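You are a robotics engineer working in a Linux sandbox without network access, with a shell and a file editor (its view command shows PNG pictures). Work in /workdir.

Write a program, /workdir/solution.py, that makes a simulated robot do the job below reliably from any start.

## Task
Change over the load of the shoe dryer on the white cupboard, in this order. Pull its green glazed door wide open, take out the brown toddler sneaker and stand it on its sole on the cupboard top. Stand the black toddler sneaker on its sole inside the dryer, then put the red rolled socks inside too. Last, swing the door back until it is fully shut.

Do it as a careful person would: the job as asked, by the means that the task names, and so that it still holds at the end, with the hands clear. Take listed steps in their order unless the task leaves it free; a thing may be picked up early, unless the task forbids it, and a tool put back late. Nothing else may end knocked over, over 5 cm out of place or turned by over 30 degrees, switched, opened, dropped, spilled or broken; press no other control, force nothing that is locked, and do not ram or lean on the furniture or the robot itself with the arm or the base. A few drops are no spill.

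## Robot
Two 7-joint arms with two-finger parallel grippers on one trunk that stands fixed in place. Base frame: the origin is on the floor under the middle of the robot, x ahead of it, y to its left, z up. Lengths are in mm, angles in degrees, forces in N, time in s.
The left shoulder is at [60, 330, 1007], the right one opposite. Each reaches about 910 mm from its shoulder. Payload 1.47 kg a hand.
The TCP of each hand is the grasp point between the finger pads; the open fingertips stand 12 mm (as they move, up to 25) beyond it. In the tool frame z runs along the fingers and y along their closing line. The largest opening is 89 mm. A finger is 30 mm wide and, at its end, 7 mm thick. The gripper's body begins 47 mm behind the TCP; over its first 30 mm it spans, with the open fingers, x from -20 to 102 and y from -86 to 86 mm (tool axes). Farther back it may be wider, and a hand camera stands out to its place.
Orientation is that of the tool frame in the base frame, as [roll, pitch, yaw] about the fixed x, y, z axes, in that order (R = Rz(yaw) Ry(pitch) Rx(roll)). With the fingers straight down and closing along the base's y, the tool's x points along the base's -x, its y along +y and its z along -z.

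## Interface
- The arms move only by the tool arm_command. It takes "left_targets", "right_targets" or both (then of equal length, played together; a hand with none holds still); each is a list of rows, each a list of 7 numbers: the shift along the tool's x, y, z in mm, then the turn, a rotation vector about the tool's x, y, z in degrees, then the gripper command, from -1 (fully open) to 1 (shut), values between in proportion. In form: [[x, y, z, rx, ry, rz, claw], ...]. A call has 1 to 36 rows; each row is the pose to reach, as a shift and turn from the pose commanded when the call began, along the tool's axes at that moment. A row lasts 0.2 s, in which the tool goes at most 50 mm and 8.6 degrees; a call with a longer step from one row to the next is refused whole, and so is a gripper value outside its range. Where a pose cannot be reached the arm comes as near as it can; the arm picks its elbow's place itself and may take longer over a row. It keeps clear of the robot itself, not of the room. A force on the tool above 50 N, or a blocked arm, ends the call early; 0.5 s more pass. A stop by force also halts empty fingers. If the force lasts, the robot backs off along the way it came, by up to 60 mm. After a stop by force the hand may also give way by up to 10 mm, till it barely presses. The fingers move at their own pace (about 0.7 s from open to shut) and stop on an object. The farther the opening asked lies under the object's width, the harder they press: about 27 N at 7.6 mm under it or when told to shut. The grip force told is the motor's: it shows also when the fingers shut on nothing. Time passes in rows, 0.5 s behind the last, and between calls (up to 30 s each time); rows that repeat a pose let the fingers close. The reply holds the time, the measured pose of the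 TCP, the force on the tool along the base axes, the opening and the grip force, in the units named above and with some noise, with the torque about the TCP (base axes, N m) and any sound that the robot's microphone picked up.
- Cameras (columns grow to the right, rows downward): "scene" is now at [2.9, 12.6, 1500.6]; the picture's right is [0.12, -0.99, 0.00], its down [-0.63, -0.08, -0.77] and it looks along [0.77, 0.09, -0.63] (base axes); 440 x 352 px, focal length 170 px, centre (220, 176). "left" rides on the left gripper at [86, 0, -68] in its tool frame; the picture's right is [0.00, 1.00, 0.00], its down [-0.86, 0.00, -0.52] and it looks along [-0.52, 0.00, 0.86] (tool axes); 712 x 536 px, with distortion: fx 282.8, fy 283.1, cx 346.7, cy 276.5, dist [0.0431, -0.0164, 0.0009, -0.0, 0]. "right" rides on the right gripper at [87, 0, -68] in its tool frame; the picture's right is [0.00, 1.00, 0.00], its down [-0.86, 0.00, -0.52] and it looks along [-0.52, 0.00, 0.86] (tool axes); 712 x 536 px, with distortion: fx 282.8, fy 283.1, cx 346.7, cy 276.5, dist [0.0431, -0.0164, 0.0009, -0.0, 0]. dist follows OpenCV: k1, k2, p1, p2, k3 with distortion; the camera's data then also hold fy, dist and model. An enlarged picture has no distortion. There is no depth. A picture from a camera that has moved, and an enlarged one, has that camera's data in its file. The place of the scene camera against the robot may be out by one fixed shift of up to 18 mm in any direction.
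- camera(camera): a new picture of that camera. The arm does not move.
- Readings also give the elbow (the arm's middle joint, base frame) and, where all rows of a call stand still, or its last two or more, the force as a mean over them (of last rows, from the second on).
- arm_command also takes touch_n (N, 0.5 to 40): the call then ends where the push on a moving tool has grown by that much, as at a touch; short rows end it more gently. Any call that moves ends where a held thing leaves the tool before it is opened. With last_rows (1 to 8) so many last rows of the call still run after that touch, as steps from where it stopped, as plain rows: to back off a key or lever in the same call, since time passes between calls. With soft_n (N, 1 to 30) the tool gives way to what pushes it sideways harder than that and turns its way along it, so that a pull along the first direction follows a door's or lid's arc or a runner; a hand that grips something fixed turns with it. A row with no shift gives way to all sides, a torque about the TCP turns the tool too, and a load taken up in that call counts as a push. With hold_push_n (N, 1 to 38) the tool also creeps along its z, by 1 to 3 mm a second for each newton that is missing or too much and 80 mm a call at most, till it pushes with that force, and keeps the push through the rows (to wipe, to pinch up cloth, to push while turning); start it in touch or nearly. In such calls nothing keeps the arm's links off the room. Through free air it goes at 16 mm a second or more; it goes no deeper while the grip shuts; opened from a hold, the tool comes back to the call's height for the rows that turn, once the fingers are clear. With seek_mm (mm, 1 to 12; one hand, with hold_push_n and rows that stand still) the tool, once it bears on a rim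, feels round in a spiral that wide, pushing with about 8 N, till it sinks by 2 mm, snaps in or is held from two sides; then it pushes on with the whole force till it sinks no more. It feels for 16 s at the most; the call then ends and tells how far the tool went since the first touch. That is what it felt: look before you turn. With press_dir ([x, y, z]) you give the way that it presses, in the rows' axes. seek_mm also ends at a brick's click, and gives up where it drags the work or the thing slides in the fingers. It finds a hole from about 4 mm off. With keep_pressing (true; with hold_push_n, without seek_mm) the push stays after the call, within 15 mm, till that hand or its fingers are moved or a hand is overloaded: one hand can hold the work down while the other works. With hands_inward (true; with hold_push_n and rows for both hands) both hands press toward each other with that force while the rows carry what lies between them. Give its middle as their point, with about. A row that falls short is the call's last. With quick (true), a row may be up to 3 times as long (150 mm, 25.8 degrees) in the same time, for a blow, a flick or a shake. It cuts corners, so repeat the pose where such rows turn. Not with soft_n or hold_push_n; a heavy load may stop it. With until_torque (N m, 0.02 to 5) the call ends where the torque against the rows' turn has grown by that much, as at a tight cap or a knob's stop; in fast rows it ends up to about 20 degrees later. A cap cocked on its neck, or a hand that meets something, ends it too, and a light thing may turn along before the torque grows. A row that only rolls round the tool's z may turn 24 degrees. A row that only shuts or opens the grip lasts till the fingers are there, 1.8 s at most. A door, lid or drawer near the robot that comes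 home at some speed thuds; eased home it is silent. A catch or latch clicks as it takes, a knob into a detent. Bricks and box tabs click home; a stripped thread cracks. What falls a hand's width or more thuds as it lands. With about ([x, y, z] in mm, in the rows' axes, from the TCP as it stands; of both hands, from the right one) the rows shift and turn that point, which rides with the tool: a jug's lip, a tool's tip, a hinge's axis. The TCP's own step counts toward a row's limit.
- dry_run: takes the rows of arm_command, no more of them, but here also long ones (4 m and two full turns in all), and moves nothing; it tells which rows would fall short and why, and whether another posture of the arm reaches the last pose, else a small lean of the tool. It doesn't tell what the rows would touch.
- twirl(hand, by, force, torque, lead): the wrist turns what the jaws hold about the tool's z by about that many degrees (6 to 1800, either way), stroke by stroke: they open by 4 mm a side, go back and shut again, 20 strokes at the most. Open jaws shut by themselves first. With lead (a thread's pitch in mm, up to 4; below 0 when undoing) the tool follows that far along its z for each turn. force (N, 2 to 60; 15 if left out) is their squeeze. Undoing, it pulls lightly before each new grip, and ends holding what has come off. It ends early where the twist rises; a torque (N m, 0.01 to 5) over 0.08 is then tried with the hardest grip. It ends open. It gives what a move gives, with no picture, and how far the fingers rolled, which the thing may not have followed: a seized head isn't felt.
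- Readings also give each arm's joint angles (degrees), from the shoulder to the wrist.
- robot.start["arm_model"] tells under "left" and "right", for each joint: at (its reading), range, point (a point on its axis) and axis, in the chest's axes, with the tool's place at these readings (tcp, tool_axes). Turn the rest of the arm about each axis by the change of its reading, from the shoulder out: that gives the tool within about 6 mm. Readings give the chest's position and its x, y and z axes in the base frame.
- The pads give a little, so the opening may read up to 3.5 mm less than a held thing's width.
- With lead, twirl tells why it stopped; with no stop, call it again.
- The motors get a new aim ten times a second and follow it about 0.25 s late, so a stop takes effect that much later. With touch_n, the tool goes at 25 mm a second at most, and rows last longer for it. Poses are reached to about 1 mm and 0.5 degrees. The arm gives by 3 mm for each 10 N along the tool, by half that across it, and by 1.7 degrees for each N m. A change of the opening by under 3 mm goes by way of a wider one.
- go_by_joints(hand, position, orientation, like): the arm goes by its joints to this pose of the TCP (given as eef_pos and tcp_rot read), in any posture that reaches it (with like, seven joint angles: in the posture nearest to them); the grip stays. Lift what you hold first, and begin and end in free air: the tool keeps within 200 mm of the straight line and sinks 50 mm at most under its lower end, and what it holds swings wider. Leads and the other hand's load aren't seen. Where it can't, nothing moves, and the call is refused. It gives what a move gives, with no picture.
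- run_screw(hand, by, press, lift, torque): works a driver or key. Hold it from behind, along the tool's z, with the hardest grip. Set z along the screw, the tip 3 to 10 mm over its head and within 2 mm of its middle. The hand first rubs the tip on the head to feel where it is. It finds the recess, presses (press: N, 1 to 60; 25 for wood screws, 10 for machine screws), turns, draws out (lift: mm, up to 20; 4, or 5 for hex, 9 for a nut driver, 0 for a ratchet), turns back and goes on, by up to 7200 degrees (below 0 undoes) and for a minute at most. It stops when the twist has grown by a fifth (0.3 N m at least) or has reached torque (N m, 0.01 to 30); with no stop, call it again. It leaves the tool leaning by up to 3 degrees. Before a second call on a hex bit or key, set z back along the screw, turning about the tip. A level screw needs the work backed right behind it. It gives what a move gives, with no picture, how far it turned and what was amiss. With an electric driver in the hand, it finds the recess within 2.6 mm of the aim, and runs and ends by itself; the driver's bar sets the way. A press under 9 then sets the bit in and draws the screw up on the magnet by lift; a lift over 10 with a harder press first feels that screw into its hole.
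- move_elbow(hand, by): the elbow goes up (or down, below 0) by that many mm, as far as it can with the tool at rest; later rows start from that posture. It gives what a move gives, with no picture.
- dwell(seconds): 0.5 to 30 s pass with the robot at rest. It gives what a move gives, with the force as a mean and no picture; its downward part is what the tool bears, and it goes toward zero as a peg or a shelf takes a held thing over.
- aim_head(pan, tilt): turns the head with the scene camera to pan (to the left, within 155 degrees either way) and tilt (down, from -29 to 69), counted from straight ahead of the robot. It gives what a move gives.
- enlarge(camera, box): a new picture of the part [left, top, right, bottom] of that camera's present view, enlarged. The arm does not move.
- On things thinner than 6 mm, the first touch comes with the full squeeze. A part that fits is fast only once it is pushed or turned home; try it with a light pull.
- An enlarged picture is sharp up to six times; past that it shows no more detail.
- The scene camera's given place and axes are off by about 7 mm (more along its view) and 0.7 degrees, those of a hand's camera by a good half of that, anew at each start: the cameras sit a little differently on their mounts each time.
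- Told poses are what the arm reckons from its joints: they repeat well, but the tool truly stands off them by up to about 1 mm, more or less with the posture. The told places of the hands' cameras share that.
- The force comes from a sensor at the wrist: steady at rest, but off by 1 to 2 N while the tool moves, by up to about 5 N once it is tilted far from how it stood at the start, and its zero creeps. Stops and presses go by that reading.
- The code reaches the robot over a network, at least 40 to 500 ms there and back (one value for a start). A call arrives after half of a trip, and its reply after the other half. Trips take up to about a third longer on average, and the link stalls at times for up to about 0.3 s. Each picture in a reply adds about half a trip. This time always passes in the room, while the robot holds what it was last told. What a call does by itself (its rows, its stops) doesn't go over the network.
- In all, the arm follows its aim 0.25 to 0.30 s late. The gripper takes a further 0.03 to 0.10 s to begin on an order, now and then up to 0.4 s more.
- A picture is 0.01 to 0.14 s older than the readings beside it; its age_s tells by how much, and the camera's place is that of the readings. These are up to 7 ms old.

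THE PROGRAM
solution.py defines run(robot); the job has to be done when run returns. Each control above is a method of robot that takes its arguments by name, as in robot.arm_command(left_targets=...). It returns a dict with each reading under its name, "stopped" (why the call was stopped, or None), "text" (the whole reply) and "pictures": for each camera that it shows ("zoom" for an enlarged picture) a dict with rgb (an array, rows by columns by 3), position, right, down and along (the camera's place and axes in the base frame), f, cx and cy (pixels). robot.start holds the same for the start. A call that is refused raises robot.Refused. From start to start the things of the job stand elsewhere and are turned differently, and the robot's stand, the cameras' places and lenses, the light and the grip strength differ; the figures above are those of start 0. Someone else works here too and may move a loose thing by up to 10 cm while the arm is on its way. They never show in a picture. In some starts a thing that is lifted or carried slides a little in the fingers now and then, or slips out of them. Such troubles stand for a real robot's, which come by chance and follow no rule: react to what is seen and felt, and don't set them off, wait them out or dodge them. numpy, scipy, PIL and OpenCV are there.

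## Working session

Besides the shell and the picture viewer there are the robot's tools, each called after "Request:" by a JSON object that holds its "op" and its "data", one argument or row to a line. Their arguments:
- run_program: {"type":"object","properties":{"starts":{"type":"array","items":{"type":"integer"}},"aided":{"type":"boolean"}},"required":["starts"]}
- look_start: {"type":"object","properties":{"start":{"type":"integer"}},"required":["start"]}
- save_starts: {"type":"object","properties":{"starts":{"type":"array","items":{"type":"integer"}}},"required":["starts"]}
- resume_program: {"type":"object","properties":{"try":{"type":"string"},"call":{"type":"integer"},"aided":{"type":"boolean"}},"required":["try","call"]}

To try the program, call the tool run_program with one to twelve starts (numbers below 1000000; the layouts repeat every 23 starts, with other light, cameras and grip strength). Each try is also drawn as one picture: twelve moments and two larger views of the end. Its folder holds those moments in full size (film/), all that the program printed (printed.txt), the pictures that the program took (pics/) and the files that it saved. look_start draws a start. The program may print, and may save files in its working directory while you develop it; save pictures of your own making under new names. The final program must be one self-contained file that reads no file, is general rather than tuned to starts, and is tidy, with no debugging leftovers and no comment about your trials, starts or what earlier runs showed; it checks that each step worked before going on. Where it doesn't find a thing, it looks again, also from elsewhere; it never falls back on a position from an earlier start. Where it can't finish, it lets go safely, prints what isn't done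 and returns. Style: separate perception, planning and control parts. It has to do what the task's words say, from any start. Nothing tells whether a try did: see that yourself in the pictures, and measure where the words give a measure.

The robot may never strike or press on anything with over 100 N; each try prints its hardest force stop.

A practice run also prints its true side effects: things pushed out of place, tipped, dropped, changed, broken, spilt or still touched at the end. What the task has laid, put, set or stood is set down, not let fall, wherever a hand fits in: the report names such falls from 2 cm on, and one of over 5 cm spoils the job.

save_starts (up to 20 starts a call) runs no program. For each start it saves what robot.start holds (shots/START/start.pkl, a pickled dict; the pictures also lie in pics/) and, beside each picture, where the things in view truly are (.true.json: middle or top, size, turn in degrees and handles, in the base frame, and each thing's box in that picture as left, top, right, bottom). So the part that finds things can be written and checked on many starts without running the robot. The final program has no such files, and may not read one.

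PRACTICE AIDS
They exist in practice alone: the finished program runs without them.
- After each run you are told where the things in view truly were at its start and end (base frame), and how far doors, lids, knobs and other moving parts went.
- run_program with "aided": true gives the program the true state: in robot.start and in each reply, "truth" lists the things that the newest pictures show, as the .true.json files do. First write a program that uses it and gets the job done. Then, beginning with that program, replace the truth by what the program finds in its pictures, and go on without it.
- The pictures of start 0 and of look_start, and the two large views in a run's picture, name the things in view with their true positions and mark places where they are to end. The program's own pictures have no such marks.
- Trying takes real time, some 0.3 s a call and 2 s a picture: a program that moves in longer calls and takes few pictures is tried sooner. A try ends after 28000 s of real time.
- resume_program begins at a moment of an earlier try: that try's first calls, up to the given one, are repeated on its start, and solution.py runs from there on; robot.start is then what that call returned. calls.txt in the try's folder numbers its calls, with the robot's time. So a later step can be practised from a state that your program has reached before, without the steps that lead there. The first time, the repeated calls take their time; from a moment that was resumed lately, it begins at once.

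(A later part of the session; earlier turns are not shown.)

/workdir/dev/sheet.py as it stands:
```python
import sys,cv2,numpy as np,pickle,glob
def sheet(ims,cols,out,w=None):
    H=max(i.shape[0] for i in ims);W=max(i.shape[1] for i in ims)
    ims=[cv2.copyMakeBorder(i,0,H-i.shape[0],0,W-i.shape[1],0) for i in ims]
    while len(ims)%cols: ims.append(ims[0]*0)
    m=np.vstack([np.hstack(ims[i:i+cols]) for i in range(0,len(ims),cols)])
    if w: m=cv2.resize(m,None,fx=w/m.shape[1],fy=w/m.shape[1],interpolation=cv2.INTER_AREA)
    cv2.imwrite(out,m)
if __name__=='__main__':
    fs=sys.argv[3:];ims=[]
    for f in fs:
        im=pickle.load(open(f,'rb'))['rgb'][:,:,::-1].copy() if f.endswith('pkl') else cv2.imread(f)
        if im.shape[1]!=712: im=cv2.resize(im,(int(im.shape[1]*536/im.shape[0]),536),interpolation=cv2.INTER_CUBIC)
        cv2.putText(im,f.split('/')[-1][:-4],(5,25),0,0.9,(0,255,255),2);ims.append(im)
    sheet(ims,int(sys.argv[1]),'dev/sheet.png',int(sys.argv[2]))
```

Request:
{"op": "run_program", "data": {
  "starts": [1,3,4,9],
  "aided": true
}}

```text
start 1: the program crashed; ended at 150 s after 79 calls; force stops 0; side effects: none; picture: runs/011_start1/film.png
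truly, at the start (base frame, mm): shoe dryer door middle [595.0, 73.0, 953.0], turned to 0.0 degrees (shut 0.0, open 110.0); right toddler suede sneaker middle [700.0, 17.0, 869.0], turned 172.0 degrees; shoe-care cupboard top top [805.0, 200.0, 800.0], turned -90.0 degrees; right toddler mesh sneaker middle [784.0, -349.0, 835.0], turned 90.0 degrees; shoe dryer top [766.0, 59.0, 836.0], turned 82.0 degrees; rolled socks middle [632.0, -342.0, 830.0], turned -103.0 degrees; start button of the shoe dryer middle [564.0, -64.0, 1128.0], slid to -0.0 (shut 0.0, open 4.0); shoe dryer middle [782.0, 57.0, 977.0], turned 82.0 degrees; right kids boot middle [680.0, 360.0, 857.0], turned -180.0 degrees
truly, at the end (base frame, mm): shoe dryer door middle [420.0, 352.0, 953.0], turned to 103.5 degrees (shut 0.0, open 110.0); right toddler suede sneaker middle [749.0, -228.0, 833.0], turned -175.0 degrees; shoe-care cupboard top top [805.0, 200.0, 800.0], turned -90.0 degrees; right toddler mesh sneaker middle [719.0, 121.0, 871.0], turned -5.0 degrees; shoe dryer top [766.0, 59.0, 836.0], turned 82.0 degrees; rolled socks middle [632.0, -342.0, 830.0], turned -103.0 degrees; shoe dryer middle [782.0, 57.0, 977.0], turned 82.0 degrees; right kids boot middle [680.0, 360.0, 857.0], turned -180.0 degrees; start button of the shoe dryer middle [564.0, -64.0, 1128.0], slid to -0.0 (shut 0.0, open 4.0); left kids boot middle [680.0, 471.0, 857.0], turned 176.0 degrees; shoe dryer fan middle [951.0, 33.0, 970.0], turned to -0.0 degrees (shut 0.0, open 360.0)
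truly, parts that move: shoe dryer door turns from 0 (shut) to 110 (open) degrees: 0 at the start, 0 to 103.5 on the way, 103.5 at the end; start button of the shoe dryer slides from 0 (shut) to 4 (open) mm: -0 at the start, -0 to -0 on the way, -0 at the end; shoe dryer fan turns from 0 (shut) to 360 (open) degrees: -0 at the start, -0 to -0 on the way, -0 at the end; right shoe-care cupboard door turns from 0 (shut) to 108 (open) degrees: 0 at the start, 0 to 0 on the way, 0 at the end
 1 [688.6, -239.5, 924.3] F [1.6, -0.2, 0.6] w 88.4 0.1
121.1 r J [715.0, -256.8, 1229.9] F [1.9, -0.1, 1.2] w 88.4 0.1
122.6 r J [681.1, -399.1, 1378.6] F [2.5, -0.1, 0.9] w 88.4 0.0
124.3 r J [726.9, -515.8, 1278.6] F [1.8, -0.1, 0.8] w 88.4 0.2
126.0 r J [767.9, -407.0, 924.8] F [0.7, 0.1, 0.0] w 88.4 0.2
   T black sneaker [784.0, -349.0, 835.0] 90.0 tilt 0 [800.0, 870.0]
127.6 r 3 [768.1, -409.1, 893.6] F [0.4, 0.1, 0.3] w 88.4 0.0
   T black sneaker [784.0, -349.0, 835.0] 90.0 tilt 0 [800.0, 870.0]
131.1 r 7 [784.0, -368.0, 852.3] F [0.5, 0.2, 0.3] w 88.4 0.1
   T black sneaker [784.0, -349.0, 835.0] 90.0 tilt 0 [800.0, 870.0] in hand [ 1.8 -6.7 24.7]
132.9 r 1 [783.1, -368.6, 854.4] F [-1.0, -0.2, 3.4] w 42.0 24.4
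   T black sneaker [787.0, -348.0, 836.0] 85.0 tilt 2 [799.0, 872.0] in hand [ 2.  -3.4 27.6]
135.2 r 8 [783.8, -367.6, 933.2] F [0.4, 0.2, -0.6] w 39.3 25.5
   T black sneaker [789.0, -346.0, 913.0] 83.0 tilt 7 [874.0, 953.0] in hand [ 1.5 -3.  29.8]
141.9 r 29 [697.4, 120.3, 900.5] F [1.6, -0.1, -0.4] w 38.9 24.3
   T black sneaker [719.0, 120.0, 880.0] -6.0 tilt 5 [841.0, 919.0] in hand [ 0.6 -2.8 29.6]
143.9 r 11 [696.6, 119.3, 893.7] F [1.6, -0.3, 0.7] w 38.9 24.4 stopped in row 5 (right hand): the force on the tool changed by as much as was asked; the commanded pose now lies on the row's line, as far along as t
   T black sneaker [718.0, 119.0, 874.0] -6.0 tilt 5 [835.0, 913.0] in hand [ 1.  -2.8 28.9]
145.2 r 1 [696.4, 119.5, 893.3] F [1.3, 0.0, 0.5] w 88.8 0.1
   T black sneaker [719.0, 121.0, 871.0] -5.0 tilt 0 [836.0, 906.0] in hand [-0.2 -4.7 31.4]
147.3 r 7 [605.3, 131.9, 927.8] F [1.5, -0.3, 0.6] w 88.8 0.1
   T black sneaker [719.0, 121.0, 871.0] -5.0 tilt 0 [836.0, 906.0]
PLAN red socks right 14 x,h [15. 26.] pitch 135 skew 0.0 goal [669.2  -3.1 836. ] 172.0
149.9 r 1 [604.7, 132.2, 927.2] F [1.4, -0.2, 0.5] w 88.8 0.0
Traceback (most recent call last):
  File "solution.py", line 1090, in run
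    use(h);b.grip(h,m.legs['reach'].opening);b.travel(h,m.posture,room.solids());see(h);tr(n)
                                             ~~~~~~~~^^^^^^^^^^^^^^^^^^^^^^^^^^^
  File "solution.py", line 1007, in travel
    raise Failure(f'the {hand} arm found no free way')
<run_path>.Failure: the right arm found no free way

start 3: the program ran to its end; ended at 219 s after 125 calls; force stops 0; side effects: none; picture: runs/011_start3/film.png
truly, at the start (base frame, mm): shoe dryer door middle [603.0, 89.0, 953.0], turned to 0.0 degrees (shut 0.0, open 110.0); right toddler suede sneaker middle [717.0, 57.0, 869.0], turned -175.0 degrees; right toddler mesh sneaker middle [716.0, -281.0, 835.0], turned 75.0 degrees; shoe dryer top [773.0, 112.0, 836.0], turned 95.0 degrees; rolled socks middle [822.0, -308.0, 830.0], turned -3.0 degrees; start button of the shoe dryer middle [603.0, -52.0, 1128.0], slid to -0.0 (shut 0.0, open 4.0); shoe dryer middle [789.0, 114.0, 977.0], turned 95.0 degrees
truly, at the end (base frame, mm): shoe dryer door middle [603.0, 89.0, 953.0], turned to 0.0 degrees (shut 0.0, open 110.0); right toddler suede sneaker middle [882.0, -168.0, 833.0], turned -166.0 degrees; shoe-care cupboard top top [855.0, 250.0, 800.0], turned -90.0 degrees; right toddler mesh sneaker middle [709.0, 185.0, 871.0], turned 17.0 degrees; shoe dryer top [773.0, 112.0, 836.0], turned 95.0 degrees; rolled socks middle [693.0, 56.0, 866.0], turned 5.0 degrees
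truly, parts that move: shoe dryer door turns from 0 (shut) to 110 (open) degrees: 0 at the start, 0 to 104.6 on the way, 0 at the end; start button of the shoe dryer slides from 0 (shut) to 4 (open) mm: -0 at the start, -0 to -0 on the way, -0 at the end; shoe dryer fan turns from 0 (shut) to 360 (open) degrees: -0 at the start, -0 to -0 on the way, -0 at the end; right shoe-care cupboard door turns from 0 (shut) to 108 (open) degrees: 0 at the start, 0 to 0 on the way, 0 at the end
.0 tilt 0 [800.0, 859.0] in hand [14.5  0.1 11.6]
159.7 r 6 [807.9, -307.6, 879.7] F [0.0, -0.3, -0.8] w 41.3 25.0
   T red socks [826.0, -308.0, 881.0] -3.0 tilt 0 [851.0, 911.0] in hand [13.8 -0.5 11.8]
164.6 r 21 [675.5, 54.9, 882.9] F [0.0, -0.3, -0.9] w 41.3 24.8
   T red socks [694.0, 57.0, 884.0] 5.0 tilt 0 [854.0, 914.0] in hand [13.9 -0.7 12.4]
167.1 r 12 [674.9, 53.8, 864.6] F [-0.1, -0.4, -0.3] w 41.3 25.2 stopped in row 9 (right hand): the force on the tool changed by as much as was asked; the commanded pose now lies on the row's line, as far along as t
   T red socks [693.0, 56.0, 866.0] 5.0 tilt 0 [836.0, 896.0] in hand [13.9 -0.6 11.9]
168.2 r 1 [674.9, 53.9, 864.5] F [0.0, -0.3, -0.3] w 88.8 0.0
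   T red socks [693.0, 56.0, 866.0] 5.0 tilt 0 [836.0, 895.0] in hand [13.9 -0.5 11.8]
170.0 r 6 [607.2, 48.3, 906.1] F [-0.1, -0.3, -0.5] w 88.8 0.1
   T red socks [693.0, 56.0, 866.0] 5.0 tilt 0 [836.0, 895.0]
174.6 r J [433.0, 23.1, 968.5] F [0.2, 0.0, -0.4] w 88.8 0.2
176.3 r J [509.6, -234.9, 1146.4] F [0.2, -0.1, -0.2] w 88.8 0.1
178.1 r J [357.8, -469.6, 1282.4] F [0.4, -0.4, -0.5] w 88.8 0.1
180.1 l 1 [358.2, 468.9, 1282.4] F [0.0, 0.0, 0.3] w 70.3 0.1
182.1 l J [380.2, 320.7, 1155.8] F [-0.2, 0.2, 0.1] w 70.3 0.1
183.8 l 5 [380.2, 321.2, 1086.1] F [-0.2, 0.3, 0.2] w 70.3 0.0
185.0 l 1 [380.2, 321.2, 1086.2] F [-0.1, 0.1, 0.1] w 28.3 0.1
188.3 l 14 [485.4, 119.4, 1085.4] F [0.2, 0.4, -0.1] w 28.3 0.1
190.1 l 1 [485.2, 118.5, 1085.5] F [-0.2, 0.1, 0.1] w 69.6 0.0
191.2 l 3 [485.5, 120.9, 1155.7] F [-0.2, 0.0, -0.2] w 69.6 0.1
   door 33.8
194.7 l J [466.3, 328.7, 1234.5] F [-0.2, -0.2, 0.2] w 69.6 0.0
196.2 l J [358.3, 468.6, 1282.3] F [-0.4, 0.0, 0.2] w 69.6 0.0
197.4 r 1 [358.2, -468.6, 1282.9] F [0.0, -0.6, -0.5] w 49.9 0.0
199.4 r J [433.7, -222.9, 1276.5] F [-0.2, 0.0, -0.5] w 49.9 0.0
201.6 r J [311.8, 43.7, 1259.9] F [-0.2, -0.3, -0.3] w 49.9 0.0
203.0 r J [319.8, 35.8, 1009.6] F [0.2, -0.1, -0.3] w 49.9 0.0
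205.4 r 5 [353.4, 1.8, 958.0] F [0.0, -0.5, -0.5] w 49.9 0.1
207.0 r 1 [354.5, 3.6, 958.2] F [3.0, 3.4, -0.4] w 12.0 27.6
210.2 r 13 [556.4, -72.2, 958.2] F [-12.9, 2.1, -0.3] w 12.0 28.1 heard: click
211.8 r 1 [556.5, -72.2, 958.3] F [-0.2, -0.3, -0.3] w 49.7 0.1
213.1 r 3 [522.7, -69.7, 1010.5] F [-0.4, -0.6, -0.2] w 49.7 0.1
   door 0.0
214.7 r J [499.4, -20.0, 1030.8] F [-0.2, -0.3, -0.3] w 49.7 0.2
217.0 r J [514.3, -313.8, 1175.6] F [0.1, -0.2, 0.0] w 49.7 0.0
218.6 r J [358.6, -468.2, 1282.1] F [-0.1, -0.9, -0.6] w 49.7 0.0

start 4: the program crashed; ended at 133 s after 75 calls; force stops 0; side effects: none; picture: runs/011_start4/film.png
truly, at the start (base frame, mm): shoe dryer door middle [596.0, 61.0, 953.0], turned to 0.0 degrees (shut 0.0, open 110.0); right toddler suede sneaker middle [709.0, 28.0, 869.0], turned -176.0 degrees; right toddler mesh sneaker middle [658.0, -345.0, 835.0], turned -134.0 degrees; shoe dryer top [765.0, 82.0, 836.0], turned 94.0 degrees; rolled socks middle [828.0, -303.0, 830.0], turned 131.0 degrees; start button of the shoe dryer middle [593.0, -79.0, 1128.0], slid to -0.0 (shut 0.0, open 4.0); shoe dryer middle [781.0, 83.0, 977.0], turned 94.0 degrees
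truly, at the end (base frame, mm): shoe dryer door middle [367.0, 302.0, 953.0], turned to 104.6 degrees (shut 0.0, open 110.0); right toddler suede sneaker middle [665.0, -219.0, 833.0], turned -165.0 degrees; shoe-care cupboard top top [805.0, 200.0, 800.0], turned -90.0 degrees; right toddler mesh sneaker middle [702.0, 153.0, 871.0], turned -178.0 degrees; shoe dryer top [765.0, 82.0, 836.0], turned 94.0 degrees; rolled socks middle [828.0, -303.0, 830.0], turned 131.0 degrees; shoe dryer middle [781.0, 83.0, 977.0], turned 94.0 degrees; right kids boot middle [680.0, 360.0, 857.0], turned -180.0 degrees; start button of the shoe dryer middle [593.0, -79.0, 1128.0], slid to -0.0 (shut 0.0, open 4.0); left kids boot middle [680.0, 471.0, 857.0], turned 176.0 degrees
truly, parts that move: shoe dryer door turns from 0 (shut) to 110 (open) degrees: 0 at the start, 0 to 104.6 on the way, 104.6 at the end; start button of the shoe dryer slides from 0 (shut) to 4 (open) mm: -0 at the start, -0 to -0 on the way, -0 at the end; shoe dryer fan turns from 0 (shut) to 360 (open) degrees: -0 at the start, -0 to -0 on the way, -0 at the end; right shoe-care cupboard door turns from 0 (shut) to 108 (open) degrees: 0 at the start, 0 to 0 on the way, 0 at the end
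0.1
   T brown sneaker [665.0, -219.0, 833.0] -165.0 tilt 0 [800.0, 866.0]
PLAN black sneaker right 12 x,h [-4. 38.] pitch 145 skew 0.0 goal [701.1 153.3 836. ] -176.0
107.2 r 1 [604.7, -233.9, 925.1] F [0.9, 1.2, 0.2] w 88.4 0.2
109.0 r J [626.7, -377.9, 924.8] F [1.1, 0.6, -0.9] w 88.4 0.1
   T black sneaker [658.0, -345.0, 835.0] -134.0 tilt 0 [800.0, 870.0]
110.5 r 4 [626.8, -377.8, 872.5] F [1.4, 0.6, -1.0] w 88.4 0.1
   T black sneaker [658.0, -345.0, 835.0] -134.0 tilt 0 [800.0, 870.0]
113.7 r 7 [659.8, -341.1, 838.5] F [1.4, 0.7, -0.5] w 88.4 0.0
   T black sneaker [658.0, -345.0, 835.0] -134.0 tilt 0 [800.0, 870.0] in hand [-5.2  1.4 -1.3]
115.4 r 1 [660.3, -341.8, 838.1] F [1.4, 0.0, -0.9] w 46.0 27.0
   T black sneaker [658.0, -345.0, 835.0] -135.0 tilt 1 [800.0, 871.0] in hand [-4.8  0.6 -1.4]
117.2 r 6 [660.6, -342.1, 894.4] F [1.2, 0.8, -1.6] w 46.0 27.3
   T black sneaker [659.0, -346.0, 892.0] -135.0 tilt 1 [856.0, 927.0] in hand [-4.2  1.6 -1.8]
123.2 r 26 [706.1, 153.4, 892.4] F [1.3, 0.8, -0.3] w 46.0 26.7
   T black sneaker [702.0, 152.0, 890.0] -178.0 tilt 1 [854.0, 925.0] in hand [-4.4  1.1 -2. ]
125.8 r 11 [705.4, 154.2, 874.2] F [1.2, 0.9, 1.3] w 46.0 27.3 stopped in row 9 (right hand): the force on the tool changed by as much as was asked; the commanded pose now lies on the row's line, as far along as t
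   T black sneaker [702.0, 153.0, 871.0] -178.0 tilt 1 [836.0, 907.0] in hand [-4.6  1.  -1. ]
127.0 r 1 [705.4, 154.1, 874.0] F [1.0, 0.9, 0.6] w 88.9 0.0
   T black sneaker [702.0, 153.0, 871.0] -178.0 tilt 0 [836.0, 906.0] in hand [-4.4  0.9 -1.1]
129.3 r 8 [590.0, 145.6, 919.6] F [1.2, 1.0, 0.5] w 88.9 0.0
   T black sneaker [702.0, 153.0, 871.0] -178.0 tilt 0 [836.0, 906.0]
PLAN red socks right 19 x,h [ 0. 42.] pitch 135 skew 16.0 goal [681.6  26.7 836. ] -176.0
132.5 r 1 [590.4, 145.5, 919.3] F [1.3, 1.0, 0.9] w 88.9 0.0
Traceback (most recent call last):
  File "solution.py", line 1090, in run
    use(h);b.grip(h,m.legs['reach'].opening);b.travel(h,m.posture,room.solids());see(h);tr(n)
                                             ~~~~~~~~^^^^^^^^^^^^^^^^^^^^^^^^^^^
  File "solution.py", line 1007, in travel
    raise Failure(f'the {hand} arm found no free way')
<run_path>.Failure: the right arm found no free way

start 9: the program ran to its end; ended at 264 s after 127 calls; force stops 0; side effects: none; picture: runs/011_start9/film.png
truly, at the start (base frame, mm): shoe dryer door middle [605.0, 126.0, 953.0], turned to 0.0 degrees (shut 0.0, open 110.0); right toddler suede sneaker middle [716.0, 87.0, 869.0], turned -180.0 degrees; shoe-care cupboard top top [805.0, 250.0, 800.0], turned -90.0 degrees; right toddler mesh sneaker middle [637.0, -235.0, 835.0], turned 167.0 degrees; shoe dryer top [776.0, 138.0, 836.0], turned 90.0 degrees; rolled socks middle [703.0, -357.0, 830.0], turned -79.0 degrees; start button of the shoe dryer middle [595.0, -14.0, 1128.0], slid to -0.0 (shut 0.0, open 4.0)
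truly, at the end (base frame, mm): shoe dryer door middle [605.0, 126.0, 953.0], turned to 0.0 degrees (shut 0.0, open 110.0); right toddler suede sneaker middle [831.0, -153.0, 833.0], turned -166.0 degrees; shoe-care cupboard top top [805.0, 250.0, 800.0], turned -90.0 degrees; right toddler mesh sneaker middle [713.0, 217.0, 871.0], turned 179.0 degrees; shoe dryer top [776.0, 138.0, 836.0], turned 90.0 degrees; rolled socks middle [692.0, 95.0, 865.0], turned 0.0 degrees
truly, parts that move: shoe dryer door turns from 0 (shut) to 110 (open) degrees: 0 at the start, 0 to 104.8 on the way, 0 at the end; start button of the shoe dryer slides from 0 (shut) to 4 (open) mm: -0 at the start, -0 to -0 on the way, -0 at the end; shoe dryer fan turns from 0 (shut) to 360 (open) degrees: -0 at the start, -0 to -0 on the way, 0 at the end; right shoe-care cupboard door turns from 0 (shut) to 108 (open) degrees: 0 at the start, 0 to 0 on the way, 0 at the end
-0.3 11.4]
190.4 r 6 [699.4, -343.2, 879.6] F [0.8, 0.8, 1.7] w 41.2 24.9
   T red socks [703.0, -361.0, 881.0] -79.0 tilt 2 [850.0, 912.0] in hand [13.9 -0.2 11.8]
196.1 r 22 [673.5, 87.3, 881.0] F [-1.4, 0.7, 0.8] w 41.2 24.6
   T red socks [692.0, 88.0, 883.0] 1.0 tilt 3 [852.0, 914.0] in hand [14.5 -0.5 11.7]
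198.9 r 11 [673.9, 87.7, 864.3] F [-1.2, 0.7, 1.2] w 41.2 25.0 stopped in row 9 (right hand): the force on the tool changed by as much as was asked; the commanded pose now lies on the row's line, as far along as t
   T red socks [692.0, 88.0, 866.0] 1.0 tilt 3 [835.0, 898.0] in hand [14.  -0.2 11.6]
200.3 r 1 [673.8, 87.6, 864.1] F [-1.2, 0.4, 1.5] w 88.8 0.0
   T red socks [692.0, 93.0, 866.0] 1.0 tilt 6 [832.0, 899.0] in hand [14.3 -5.2 11.5]
202.5 r 6 [606.8, 86.6, 907.0] F [-0.8, 0.6, 1.2] w 88.8 0.1
   T red socks [692.0, 94.0, 865.0] 0.0 tilt 9 [830.0, 900.0]
208.3 r J [505.7, 33.0, 870.2] F [-0.8, 0.2, 1.1] w 88.8 0.0
210.0 r J [407.2, -5.8, 954.5] F [-0.9, 0.3, 0.8] w 88.8 0.0
211.8 r J [367.3, -125.4, 971.2] F [-0.5, 1.0, 2.2] w 88.8 0.0
214.6 r J [359.4, -469.5, 1282.1] F [-0.5, 0.4, 1.6] w 88.8 0.0
217.3 l 1 [357.7, 469.1, 1282.7] F [-0.6, -0.1, -0.3] w 70.0 0.0
219.4 l J [398.9, 375.2, 1155.8] F [-0.2, 0.3, 0.0] w 70.0 0.2
221.2 l 5 [399.4, 374.9, 1086.0] F [-0.2, 0.0, 0.3] w 70.0 0.1
222.6 l 1 [399.5, 374.8, 1086.2] F [-0.1, 0.0, 0.1] w 27.5 0.0
226.2 l 14 [490.1, 167.0, 1085.5] F [-0.4, 0.0, 0.2] w 27.5 0.0
227.8 l 1 [490.2, 167.0, 1085.7] F [-0.5, 0.2, 0.2] w 70.5 0.0
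229.3 l 3 [489.8, 167.1, 1155.9] F [-0.1, 0.0, -0.1] w 70.5 0.1
   door 33.6
233.3 l J [458.5, 348.2, 1232.1] F [-0.4, 0.0, 0.0] w 70.5 0.0
235.8 l J [358.8, 468.5, 1282.4] F [-0.3, 0.0, -0.3] w 70.5 0.0
238.0 r 1 [358.2, -469.0, 1282.3] F [-0.3, 0.7, 1.7] w 49.5 0.0
241.3 r J [443.6, -226.2, 1289.6] F [-1.1, 0.8, 1.5] w 49.5 0.1
243.8 r J [325.8, 61.4, 1282.2] F [-1.5, 0.0, 0.6] w 49.5 0.1
246.3 r J [318.9, 95.7, 1008.6] F [0.3, 1.0, 2.2] w 49.5 0.0
248.7 r 5 [350.6, 57.7, 960.0] F [0.0, 0.9, 2.2] w 49.5 0.1
250.1 r 1 [351.2, 59.3, 960.0] F [3.8, 5.5, 2.3] w 12.0 28.0
253.5 r 13 [546.3, -30.2, 959.9] F [-16.5, -0.5, 5.9] w 12.0 27.9 heard: click
255.7 r 1 [546.3, -30.2, 959.8] F [-1.0, 0.6, 1.8] w 49.5 0.0
257.1 r 3 [514.6, -23.8, 1007.6] F [-1.0, 0.4, 1.7] w 49.5 0.0
   door 0.0
259.6 r J [441.1, -51.0, 1155.8] F [-1.4, 0.4, 1.3] w 49.5 0.1
261.9 r J [469.3, -306.2, 1225.5] F [-0.6, 0.3, 1.9] w 49.5 0.2
263.5 r J [357.9, -468.3, 1282.7] F [-0.2, 0.5, 1.7] w 49.5 0.0
```

```bash
ls /workdir/runs
```

```text
002_start1
004_start0
005_start21
006_start21
007_start21
008_start2
009_start2
010_start2
011_start1
011_start3
011_start4
011_start9
```

```bash
cd /workdir/runs; for s in 1 3 4 9; do echo "=== $s"; sed -n '/PLAN/,$p' 011_start$s/printed.txt | grep -v " J " | cut -c1-130 | head -64; done | head -210
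```

```text
=== 1
PLAN brown sneaker right 21 x,h [11. 26.] pitch 145 skew 10.0 goal [ 747. -224.  800.] -165.0
80.6 r 1 [358.2, -468.5, 1282.4] F [1.2, -0.1, 0.4] w 88.4 0.1
   T brown sneaker [700.0, 17.0, 869.0] 172.0 tilt 0 [836.0, 902.0]
92.6 r 4 [644.6, 25.6, 907.1] F [1.8, 0.0, 0.6] w 88.4 0.0
   T brown sneaker [700.0, 17.0, 869.0] 172.0 tilt 0 [836.0, 902.0]
96.1 r 7 [688.9, 18.5, 861.7] F [1.8, -0.1, 0.9] w 88.4 0.0
   T brown sneaker [700.0, 17.0, 869.0] 172.0 tilt 0 [836.0, 902.0] in hand [12.3  1.9  4.9]
98.0 r 1 [689.0, 18.1, 862.1] F [1.8, -0.6, 0.6] w 54.8 26.0
   T brown sneaker [700.0, 15.0, 869.0] 172.0 tilt 0 [836.0, 902.0] in hand [11.9  3.5  5. ]
99.2 r 3 [688.8, 18.7, 881.6] F [1.7, 0.0, -0.1] w 54.8 25.7
   T brown sneaker [700.0, 16.0, 889.0] 172.0 tilt 1 [855.0, 922.0] in hand [12.4  3.1  4.8]
104.6 r 22 [737.0, -226.6, 882.3] F [1.6, 0.0, -0.1] w 54.8 25.8
   T brown sneaker [750.0, -228.0, 890.0] -175.0 tilt 0 [856.0, 923.0] in hand [13.3  4.8  5.6]
110.0 r 24 [736.7, -226.6, 826.4] F [1.7, -0.2, 0.9] w 54.8 25.3 stopped in row 23 (right hand): the force on the tool changed by 
   T brown sneaker [749.0, -228.0, 833.0] -175.0 tilt 0 [800.0, 867.0] in hand [12.   4.5  5.7]
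111.2 r 1 [736.7, -226.6, 826.4] F [1.5, -0.2, 0.5] w 88.4 0.1
   T brown sneaker [749.0, -228.0, 833.0] -175.0 tilt 0 [800.0, 866.0] in hand [12.   4.5  5.7]
113.6 r 8 [688.5, -239.3, 924.3] F [1.7, 0.1, 0.5] w 88.4 0.1
   T brown sneaker [749.0, -228.0, 833.0] -175.0 tilt 0 [800.0, 866.0]
PLAN black sneaker right 31 x,h [-19.  46.] pitch 45 skew 16.0 goal [714.6 116.7 836. ] -8.0
119.3 r 1 [688.6, -239.5, 924.3] F [1.6, -0.2, 0.6] w 88.4 0.1
   T black sneaker [784.0, -349.0, 835.0] 90.0 tilt 0 [800.0, 870.0]
127.6 r 3 [768.1, -409.1, 893.6] F [0.4, 0.1, 0.3] w 88.4 0.0
   T black sneaker [784.0, -349.0, 835.0] 90.0 tilt 0 [800.0, 870.0]
131.1 r 7 [784.0, -368.0, 852.3] F [0.5, 0.2, 0.3] w 88.4 0.1
   T black sneaker [784.0, -349.0, 835.0] 90.0 tilt 0 [800.0, 870.0] in hand [ 1.8 -6.7 24.7]
132.9 r 1 [783.1, -368.6, 854.4] F [-1.0, -0.2, 3.4] w 42.0 24.4
   T black sneaker [787.0, -348.0, 836.0] 85.0 tilt 2 [799.0, 872.0] in hand [ 2.  -3.4 27.6]
135.2 r 8 [783.8, -367.6, 933.2] F [0.4, 0.2, -0.6] w 39.3 25.5
   T black sneaker [789.0, -346.0, 913.0] 83.0 tilt 7 [874.0, 953.0] in hand [ 1.5 -3.  29.8]
141.9 r 29 [697.4, 120.3, 900.5] F [1.6, -0.1, -0.4] w 38.9 24.3
   T black sneaker [719.0, 120.0, 880.0] -6.0 tilt 5 [841.0, 919.0] in hand [ 0.6 -2.8 29.6]
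143.9 r 11 [696.6, 119.3, 893.7] F [1.6, -0.3, 0.7] w 38.9 24.4 stopped in row 5 (right hand): the force on the tool changed by as
   T black sneaker [718.0, 119.0, 874.0] -6.0 tilt 5 [835.0, 913.0] in hand [ 1.  -2.8 28.9]
145.2 r 1 [696.4, 119.5, 893.3] F [1.3, 0.0, 0.5] w 88.8 0.1
   T black sneaker [719.0, 121.0, 871.0] -5.0 tilt 0 [836.0, 906.0] in hand [-0.2 -4.7 31.4]
147.3 r 7 [605.3, 131.9, 927.8] F [1.5, -0.3, 0.6] w 88.8 0.1
   T black sneaker [719.0, 121.0, 871.0] -5.0 tilt 0 [836.0, 906.0]
PLAN red socks right 14 x,h [15. 26.] pitch 135 skew 0.0 goal [669.2  -3.1 836. ] 172.0
149.9 r 1 [604.7, 132.2, 927.2] F [1.4, -0.2, 0.5] w 88.8 0.0
Traceback (most recent call last):
  File "solution.py", line 1090, in run
    use(h);b.grip(h,m.legs['reach'].opening);b.travel(h,m.posture,room.solids());see(h);tr(n)
                                             ~~~~~~~~^^^^^^^^^^^^^^^^^^^^^^^^^^^
  File "solution.py", line 1007, in travel
    raise Failure(f'the {hand} arm found no free way')
<run_path>.Failure: the right arm found no free way
=== 3
PLAN brown sneaker right 15 x,h [11. 26.] pitch 145 skew 0.0 goal [ 881. -168.  800.] -165.0
75.3 r 1 [358.4, -468.9, 1282.5] F [-0.1, 0.2, -0.4] w 88.8 0.1
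   T brown sneaker [717.0, 57.0, 869.0] -175.0 tilt 0 [836.0, 902.0]
85.6 r 4 [661.5, 51.8, 905.9] F [-0.4, 0.7, -0.1] w 88.8 0.0
   T brown sneaker [717.0, 57.0, 869.0] -175.0 tilt 0 [836.0, 902.0]
88.8 r 7 [706.1, 57.4, 862.3] F [-0.2, 0.0, -0.5] w 88.8 0.0
   T brown sneaker [717.0, 57.0, 869.0] -175.0 tilt 0 [836.0, 902.0] in hand [11.7  1.3  5. ]
90.5 r 1 [705.7, 56.9, 862.5] F [-0.3, 0.2, -0.4] w 52.3 28.2
   T brown sneaker [717.0, 56.0, 869.0] -175.0 tilt 0 [836.0, 902.0] in hand [11.7  1.9  5.5]
91.7 r 3 [705.6, 55.6, 882.2] F [-0.2, 0.1, -1.1] w 52.3 27.5
   T brown sneaker [717.0, 55.0, 889.0] -176.0 tilt 0 [855.0, 922.0] in hand [12.1  1.5  5.4]
97.5 r 25 [871.9, -170.9, 882.3] F [-0.2, -0.1, -0.9] w 52.3 27.6
   T brown sneaker [884.0, -170.0, 889.0] -165.0 tilt 1 [855.0, 923.0] in hand [12.3  2.3  5.9]
102.6 r 24 [870.5, -169.6, 826.6] F [-0.2, -0.2, -0.2] w 52.3 27.8 stopped in row 23 (right hand): the force on the tool changed b
   T brown sneaker [882.0, -168.0, 833.0] -165.0 tilt 1 [800.0, 867.0] in hand [11.8  1.5  5.8]
104.2 r 1 [870.5, -169.6, 826.7] F [-0.5, 0.1, -0.2] w 88.8 0.1
   T brown sneaker [882.0, -168.0, 833.0] -166.0 tilt 0 [800.0, 866.0] in hand [11.8  1.5  5.8]
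106.5 r 8 [823.0, -184.7, 925.2] F [-0.4, 0.3, -0.5] w 88.8 0.1
   T brown sneaker [882.0, -168.0, 833.0] -166.0 tilt 0 [800.0, 866.0]
PLAN black sneaker right 26 x,h [-19.  46.] pitch 45 skew 0.0 goal [707.7 182.  836. ] 20.0
108.7 r 1 [823.1, -184.7, 924.9] F [-0.4, 0.2, -0.3] w 76.1 0.1
   T black sneaker [716.0, -281.0, 835.0] 75.0 tilt 0 [800.0, 870.0]
118.5 r 3 [698.6, -344.7, 891.6] F [-0.2, 0.2, 0.0] w 76.1 0.1
   T black sneaker [716.0, -281.0, 835.0] 75.0 tilt 0 [800.0, 870.0]
121.8 r 7 [711.4, -299.6, 845.6] F [-0.1, 0.1, -0.1] w 76.1 0.0
   T black sneaker [716.0, -281.0, 835.0] 75.0 tilt 0 [800.0, 870.0] in hand [ 6.  -0.3 21.1]
123.6 r 1 [711.3, -299.7, 846.0] F [-0.3, 0.2, -0.2] w 41.3 27.9
   T black sneaker [715.0, -279.0, 835.0] 72.0 tilt 1 [800.0, 871.0] in hand [ 7.  -1.7 22.6]
125.3 r 6 [710.8, -299.4, 901.7] F [-0.2, 0.4, -1.1] w 41.3 27.8
   T black sneaker [715.0, -278.0, 891.0] 73.0 tilt 0 [856.0, 926.0] in hand [ 7.8 -1.5 23. ]
131.7 r 28 [690.2, 175.8, 900.2] F [0.1, 0.2, -1.1] w 41.3 27.3
   T black sneaker [709.0, 185.0, 890.0] 17.0 tilt 1 [854.0, 925.0] in hand [ 7.5 -2.3 21.9]
134.3 r 11 [690.5, 175.6, 881.9] F [-0.3, 0.2, 0.0] w 41.3 28.0 stopped in row 10 (right hand): the force on the tool changed by a
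   T black sneaker [709.0, 185.0, 871.0] 17.0 tilt 0 [836.0, 906.0] in hand [ 6.8 -2.6 22.3]
135.5 r 1 [690.4, 175.6, 881.6] F [-0.2, 0.0, -0.3] w 88.8 0.1
   T black sneaker [709.0, 185.0, 871.0] 17.0 tilt 0 [836.0, 906.0] in hand [ 7.1 -2.6 22.1]
137.4 r 7 [598.4, 156.5, 927.5] F [-0.1, -0.1, -0.5] w 88.8 0.1
   T black sneaker [709.0, 185.0, 871.0] 17.0 tilt 0 [836.0, 906.0]
PLAN red socks right 10 x,h [-15.  26.] pitch 45 skew 0.0 goal [689.9  55.2 836. ] 5.0
139.1 r 1 [598.3, 156.6, 927.3] F [-0.3, 0.0, -0.3] w 88.8 0.1
   T red socks [822.0, -308.0, 830.0] -3.0 tilt 0 [800.0, 859.0]
153.3 r 4 [764.1, -304.5, 867.8] F [-0.1, -0.4, -0.5] w 88.8 0.0
   T red socks [822.0, -308.0, 830.0] -3.0 tilt 0 [800.0, 859.0]
156.3 r 6 [807.5, -306.8, 825.5] F [0.0, -0.5, -0.6] w 88.8 0.2
   T red socks [822.0, -308.0, 830.0] -3.0 tilt 0 [800.0, 859.0] in hand [13.5  0.5  7.1]
157.9 r 1 [806.6, -306.9, 828.0] F [-1.5, -0.3, 2.9] w 43.7 22.1
   T red socks [825.0, -308.0, 830.0] -2.0 tilt 0 [800.0, 859.0] in hand [14.5  0.1 11.6]
159.7 r 6 [807.9, -307.6, 879.7] F [0.0, -0.3, -0.8] w 41.3 25.0
   T red socks [826.0, -308.0, 881.0] -3.0 tilt 0 [851.0, 911.0] in hand [13.8 -0.5 11.8]
164.6 r 21 [675.5, 54.9, 882.9] F [0.0, -0.3, -0.9] w 41.3 24.8
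   T red socks [694.0, 57.0, 884.0] 5.0 tilt 0 [854.0, 914.0] in hand [13.9 -0.7 12.4]
167.1 r 12 [674.9, 53.8, 864.6] F [-0.1, -0.4, -0.3] w 41.3 25.2 stopped in row 9 (right hand): the force on the tool changed by a
   T red socks [693.0, 56.0, 866.0] 5.0 tilt 0 [836.0, 896.0] in hand [13.9 -0.6 11.9]
168.2 r 1 [674.9, 53.9, 864.5] F [0.0, -0.3, -0.3] w 88.8 0.0
   T red socks [693.0, 56.0, 866.0] 5.0 tilt 0 [836.0, 895.0] in hand [13.9 -0.5 11.8]
170.0 r 6 [607.2, 48.3, 906.1] F [-0.1, -0.3, -0.5] w 88.8 0.1
   T red socks [693.0, 56.0, 866.0] 5.0 tilt 0 [836.0, 895.0]
180.1 l 1 [358.2, 468.9, 1282.4] F [0.0, 0.0, 0.3] w 70.3 0.1
183.8 l 5 [380.2, 321.2, 1086.1] F [-0.2, 0.3, 0.2] w 70.3 0.0
185.0 l 1 [380.2, 321.2, 1086.2] F [-0.1, 0.1, 0.1] w 28.3 0.1
188.3 l 14 [485.4, 119.4, 1085.4] F [0.2, 0.4, -0.1] w 28.3 0.1
190.1 l 1 [485.2, 118.5, 1085.5] F [-0.2, 0.1, 0.1] w 69.6 0.0
191.2 l 3 [485.5, 120.9, 1155.7] F [-0.2, 0.0, -0.2] w 69.6 0.1
   door 33.8
=== 4
PLAN brown sneaker right 13 x,h [11. 26.] pitch 145 skew 0.0 goal [ 663. -218.  800.] -165.0
74.8 r 1 [358.3, -469.3, 1282.5] F [0.5, 0.5, 1.1] w 88.9 0.0
   T brown sneaker [709.0, 28.0, 869.0] -176.0 tilt 0 [836.0, 902.0]
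85.5 r 4 [653.2, 24.3, 906.6] F [1.3, 0.9, 0.5] w 88.9 0.1
   T brown sneaker [709.0, 28.0, 869.0] -176.0 tilt 0 [836.0, 902.0]
88.7 r 7 [698.4, 26.7, 862.2] F [1.5, 0.9, 0.3] w 88.9 0.1
   T brown sneaker [709.0, 28.0, 869.0] -176.0 tilt 0 [836.0, 902.0] in hand [11.7 -0.6  4.8]
90.4 r 1 [698.3, 26.9, 862.5] F [1.5, 1.0, 3.1] w 52.8 27.4
   T brown sneaker [710.0, 26.0, 869.0] -176.0 tilt 0 [836.0, 902.0] in hand [12.   1.7  5.8]
91.6 r 3 [697.7, 26.9, 881.1] F [1.1, 0.6, -0.1] w 52.8 27.7
   T brown sneaker [710.0, 26.0, 888.0] -176.0 tilt 0 [855.0, 921.0] in hand [12.7  1.7  6. ]
95.7 r 17 [652.8, -221.0, 881.5] F [1.1, 0.8, -0.4] w 52.8 27.2
   T brown sneaker [665.0, -220.0, 888.0] -164.0 tilt 0 [855.0, 922.0] in hand [12.2  2.2  6.2]
100.7 r 23 [653.0, -220.6, 826.5] F [1.2, 0.9, 0.2] w 52.8 27.6 stopped in row 22 (right hand): the force on the tool changed by a
   T brown sneaker [665.0, -219.0, 833.0] -165.0 tilt 0 [800.0, 866.0] in hand [12.2  1.6  6.1]
101.9 r 1 [653.0, -220.6, 826.5] F [1.2, 1.0, 0.2] w 88.4 0.0
   T brown sneaker [665.0, -219.0, 833.0] -165.0 tilt 0 [800.0, 866.0] in hand [12.2  1.6  6.1]
104.1 r 8 [604.7, -234.2, 925.4] F [1.2, 0.8, 0.4] w 88.4 0.1
   T brown sneaker [665.0, -219.0, 833.0] -165.0 tilt 0 [800.0, 866.0]
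PLAN black sneaker right 12 x,h [-4. 38.] pitch 145 skew 0.0 goal [701.1 153.3 836. ] -176.0
107.2 r 1 [604.7, -233.9, 925.1] F [0.9, 1.2, 0.2] w 88.4 0.2
   T black sneaker [658.0, -345.0, 835.0] -134.0 tilt 0 [800.0, 870.0]
110.5 r 4 [626.8, -377.8, 872.5] F [1.4, 0.6, -1.0] w 88.4 0.1
   T black sneaker [658.0, -345.0, 835.0] -134.0 tilt 0 [800.0, 870.0]
113.7 r 7 [659.8, -341.1, 838.5] F [1.4, 0.7, -0.5] w 88.4 0.0
   T black sneaker [658.0, -345.0, 835.0] -134.0 tilt 0 [800.0, 870.0] in hand [-5.2  1.4 -1.3]
115.4 r 1 [660.3, -341.8, 838.1] F [1.4, 0.0, -0.9] w 46.0 27.0
   T black sneaker [658.0, -345.0, 835.0] -135.0 tilt 1 [800.0, 871.0] in hand [-4.8  0.6 -1.4]
117.2 r 6 [660.6, -342.1, 894.4] F [1.2, 0.8, -1.6] w 46.0 27.3
   T black sneaker [659.0, -346.0, 892.0] -135.0 tilt 1 [856.0, 927.0] in hand [-4.2  1.6 -1.8]
123.2 r 26 [706.1, 153.4, 892.4] F [1.3, 0.8, -0.3] w 46.0 26.7
   T black sneaker [702.0, 152.0, 890.0] -178.0 tilt 1 [854.0, 925.0] in hand [-4.4  1.1 -2. ]
125.8 r 11 [705.4, 154.2, 874.2] F [1.2, 0.9, 1.3] w 46.0 27.3 stopped in row 9 (right hand): the force on the tool changed by as 
   T black sneaker [702.0, 153.0, 871.0] -178.0 tilt 1 [836.0, 907.0] in hand [-4.6  1.  -1. ]
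127.0 r 1 [705.4, 154.1, 874.0] F [1.0, 0.9, 0.6] w 88.9 0.0
   T black sneaker [702.0, 153.0, 871.0] -178.0 tilt 0 [836.0, 906.0] in hand [-4.4  0.9 -1.1]
129.3 r 8 [590.0, 145.6, 919.6] F [1.2, 1.0, 0.5] w 88.9 0.0
   T black sneaker [702.0, 153.0, 871.0] -178.0 tilt 0 [836.0, 906.0]
PLAN red socks right 19 x,h [ 0. 42.] pitch 135 skew 16.0 goal [681.6  26.7 836. ] -176.0
132.5 r 1 [590.4, 145.5, 919.3] F [1.3, 1.0, 0.9] w 88.9 0.0
Traceback (most recent call last):
  File "solution.py", line 1090, in run
    use(h);b.grip(h,m.legs['reach'].opening);b.travel(h,m.posture,room.solids());see(h);tr(n)
                                             ~~~~~~~~^^^^^^^^^^^^^^^^^^^^^^^^^^^
  File "solution.py", line 1007, in travel
    raise Failure(f'the {hand} arm found no free way')
<run_path>.Failure: the right arm found no free way
=== 9
PLAN brown sneaker right 14 x,h [-4. 30.] pitch 145 skew 0.0 goal [ 831. -152.  800.] -165.0
85.5 r 1 [358.0, -469.2, 1282.2] F [-0.3, 0.3, 1.5] w 88.8 0.1
   T brown sneaker [716.0, 87.0, 869.0] -180.0 tilt 0 [836.0, 902.0]
98.6 r 5 [675.1, 87.5, 910.9] F [-1.4, 0.8, 1.9] w 88.8 0.0
   T brown sneaker [716.0, 87.0, 869.0] -180.0 tilt 0 [836.0, 902.0]
102.3 r 7 [719.8, 87.3, 866.3] F [-1.2, 0.8, 1.5] w 88.8 0.1
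   T brown sneaker [716.0, 87.0, 869.0] -180.0 tilt 0 [836.0, 902.0] in hand [ 0.1  0.3 -4.7]
104.3 r 1 [719.9, 86.9, 866.8] F [-1.1, 0.5, 4.3] w 48.0 28.2
   T brown sneaker [716.0, 85.0, 869.0] 179.0 tilt 0 [836.0, 902.0] in hand [-0.4  1.9 -4.5]
105.7 r 3 [719.8, 87.1, 885.5] F [-1.3, 0.7, 0.9] w 48.0 27.4
   T brown sneaker [716.0, 86.0, 888.0] 179.0 tilt 1 [854.0, 922.0] in hand [-0.1  1.1 -4.5]
111.9 r 25 [835.8, -151.5, 886.8] F [-1.6, 1.2, 0.8] w 48.0 27.1
   T brown sneaker [833.0, -154.0, 889.0] -166.0 tilt 1 [855.0, 923.0] in hand [-0.1  1.7 -4. ]
117.3 r 24 [834.7, -150.8, 831.0] F [-1.8, 0.4, 0.8] w 48.0 27.6 stopped in row 21 (right hand): the force on the tool changed by 
   T brown sneaker [832.0, -153.0, 833.0] -166.0 tilt 0 [800.0, 867.0] in hand [-0.2  1.4 -3.7]
119.5 r 1 [834.7, -150.5, 830.9] F [-1.9, 0.5, 1.0] w 88.8 0.1
   T brown sneaker [831.0, -153.0, 833.0] -166.0 tilt 0 [800.0, 866.0] in hand [-0.7  1.5 -4.7]
122.7 r 8 [787.3, -163.2, 924.7] F [-1.7, 0.5, 1.2] w 88.8 0.1
   T brown sneaker [831.0, -153.0, 833.0] -166.0 tilt 0 [800.0, 866.0]
PLAN black sneaker left 12 x,h [11. 26.] pitch 135 skew 0.0 goal [716. 213. 836.] -180.0
132.3 l 1 [357.8, 468.8, 1282.6] F [-0.5, 0.0, -0.7] w 88.8 0.1
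   T black sneaker [637.0, -235.0, 835.0] 167.0 tilt 0 [800.0, 870.0]
141.3 l 4 [584.2, -223.5, 867.8] F [-0.8, -0.2, -0.3] w 88.8 0.0
   T black sneaker [637.0, -235.0, 835.0] 167.0 tilt 0 [800.0, 870.0]
144.9 l 6 [625.9, -232.6, 826.4] F [-0.3, -0.6, -0.4] w 88.8 0.1
   T black sneaker [637.0, -235.0, 835.0] 167.0 tilt 0 [800.0, 870.0] in hand [14.1 -0.2  2. ]
146.9 l 1 [625.8, -232.7, 826.5] F [-0.5, -0.7, -0.1] w 56.8 27.9
   T black sneaker [637.0, -236.0, 835.0] 167.0 tilt 0 [800.0, 870.0] in hand [14.3  0.7  2.2]
148.9 l 6 [627.4, -232.3, 881.4] F [-0.6, -0.6, -1.1] w 56.8 28.2
   T black sneaker [639.0, -236.0, 890.0] 167.0 tilt 0 [855.0, 925.0] in hand [14.7  1.   2.5]
154.5 l 22 [706.0, 212.8, 880.3] F [-0.6, -0.3, -1.0] w 56.8 27.0
   T black sneaker [717.0, 212.0, 889.0] 180.0 tilt 1 [853.0, 924.0] in hand [13.9  0.9  1.7]
157.5 l 11 [705.0, 212.6, 862.9] F [-0.9, -0.4, -0.9] w 56.8 26.9 stopped in row 9 (left hand): the force on the tool changed by a
   T black sneaker [716.0, 212.0, 871.0] 180.0 tilt 0 [836.0, 906.0] in hand [13.5  0.6  2.1]
158.9 l 1 [705.0, 212.5, 863.0] F [-0.5, -0.5, -0.5] w 88.8 0.0
   T black sneaker [713.0, 218.0, 871.0] 179.0 tilt 0 [836.0, 906.0] in hand [11.3 -5.5  0. ]
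161.3 l 7 [604.9, 211.9, 906.3] F [-0.3, -0.6, -0.4] w 88.8 0.0
   T black sneaker [713.0, 218.0, 871.0] 179.0 tilt 0 [836.0, 906.0]
PLAN red socks right 16 x,h [-15.  26.] pitch 45 skew 0.0 goal [689.1  87.8 836. ] 0.0
175.0 r 1 [358.8, -469.2, 1282.8] F [-0.7, 0.7, 1.7] w 88.8 0.0
```

```bash
cd /workdir; ls runs/011_start3 | head -50; python3 dev/sheet.py 4 2000 runs/011_start3/shot0[0-9].pkl runs/011_start3/shot1[0-9].pkl
```

```text
calls.txt
film
film.png
pics
printed.txt
shot00.pkl
shot01.pkl
shot02.pkl
shot03.pkl
shot04.pkl
shot05.pkl
shot06.pkl
shot07.pkl
shot08.pkl
shot09.pkl
shot10.pkl
shot11.pkl
shot12.pkl
shot13.pkl
shot14.pkl
shot15.pkl
shot16.pkl
shot17.pkl
shot18.pkl
shot19.pkl
shot20.pkl
shot21.pkl
shot22.pkl
shot23.pkl
solution.py
```

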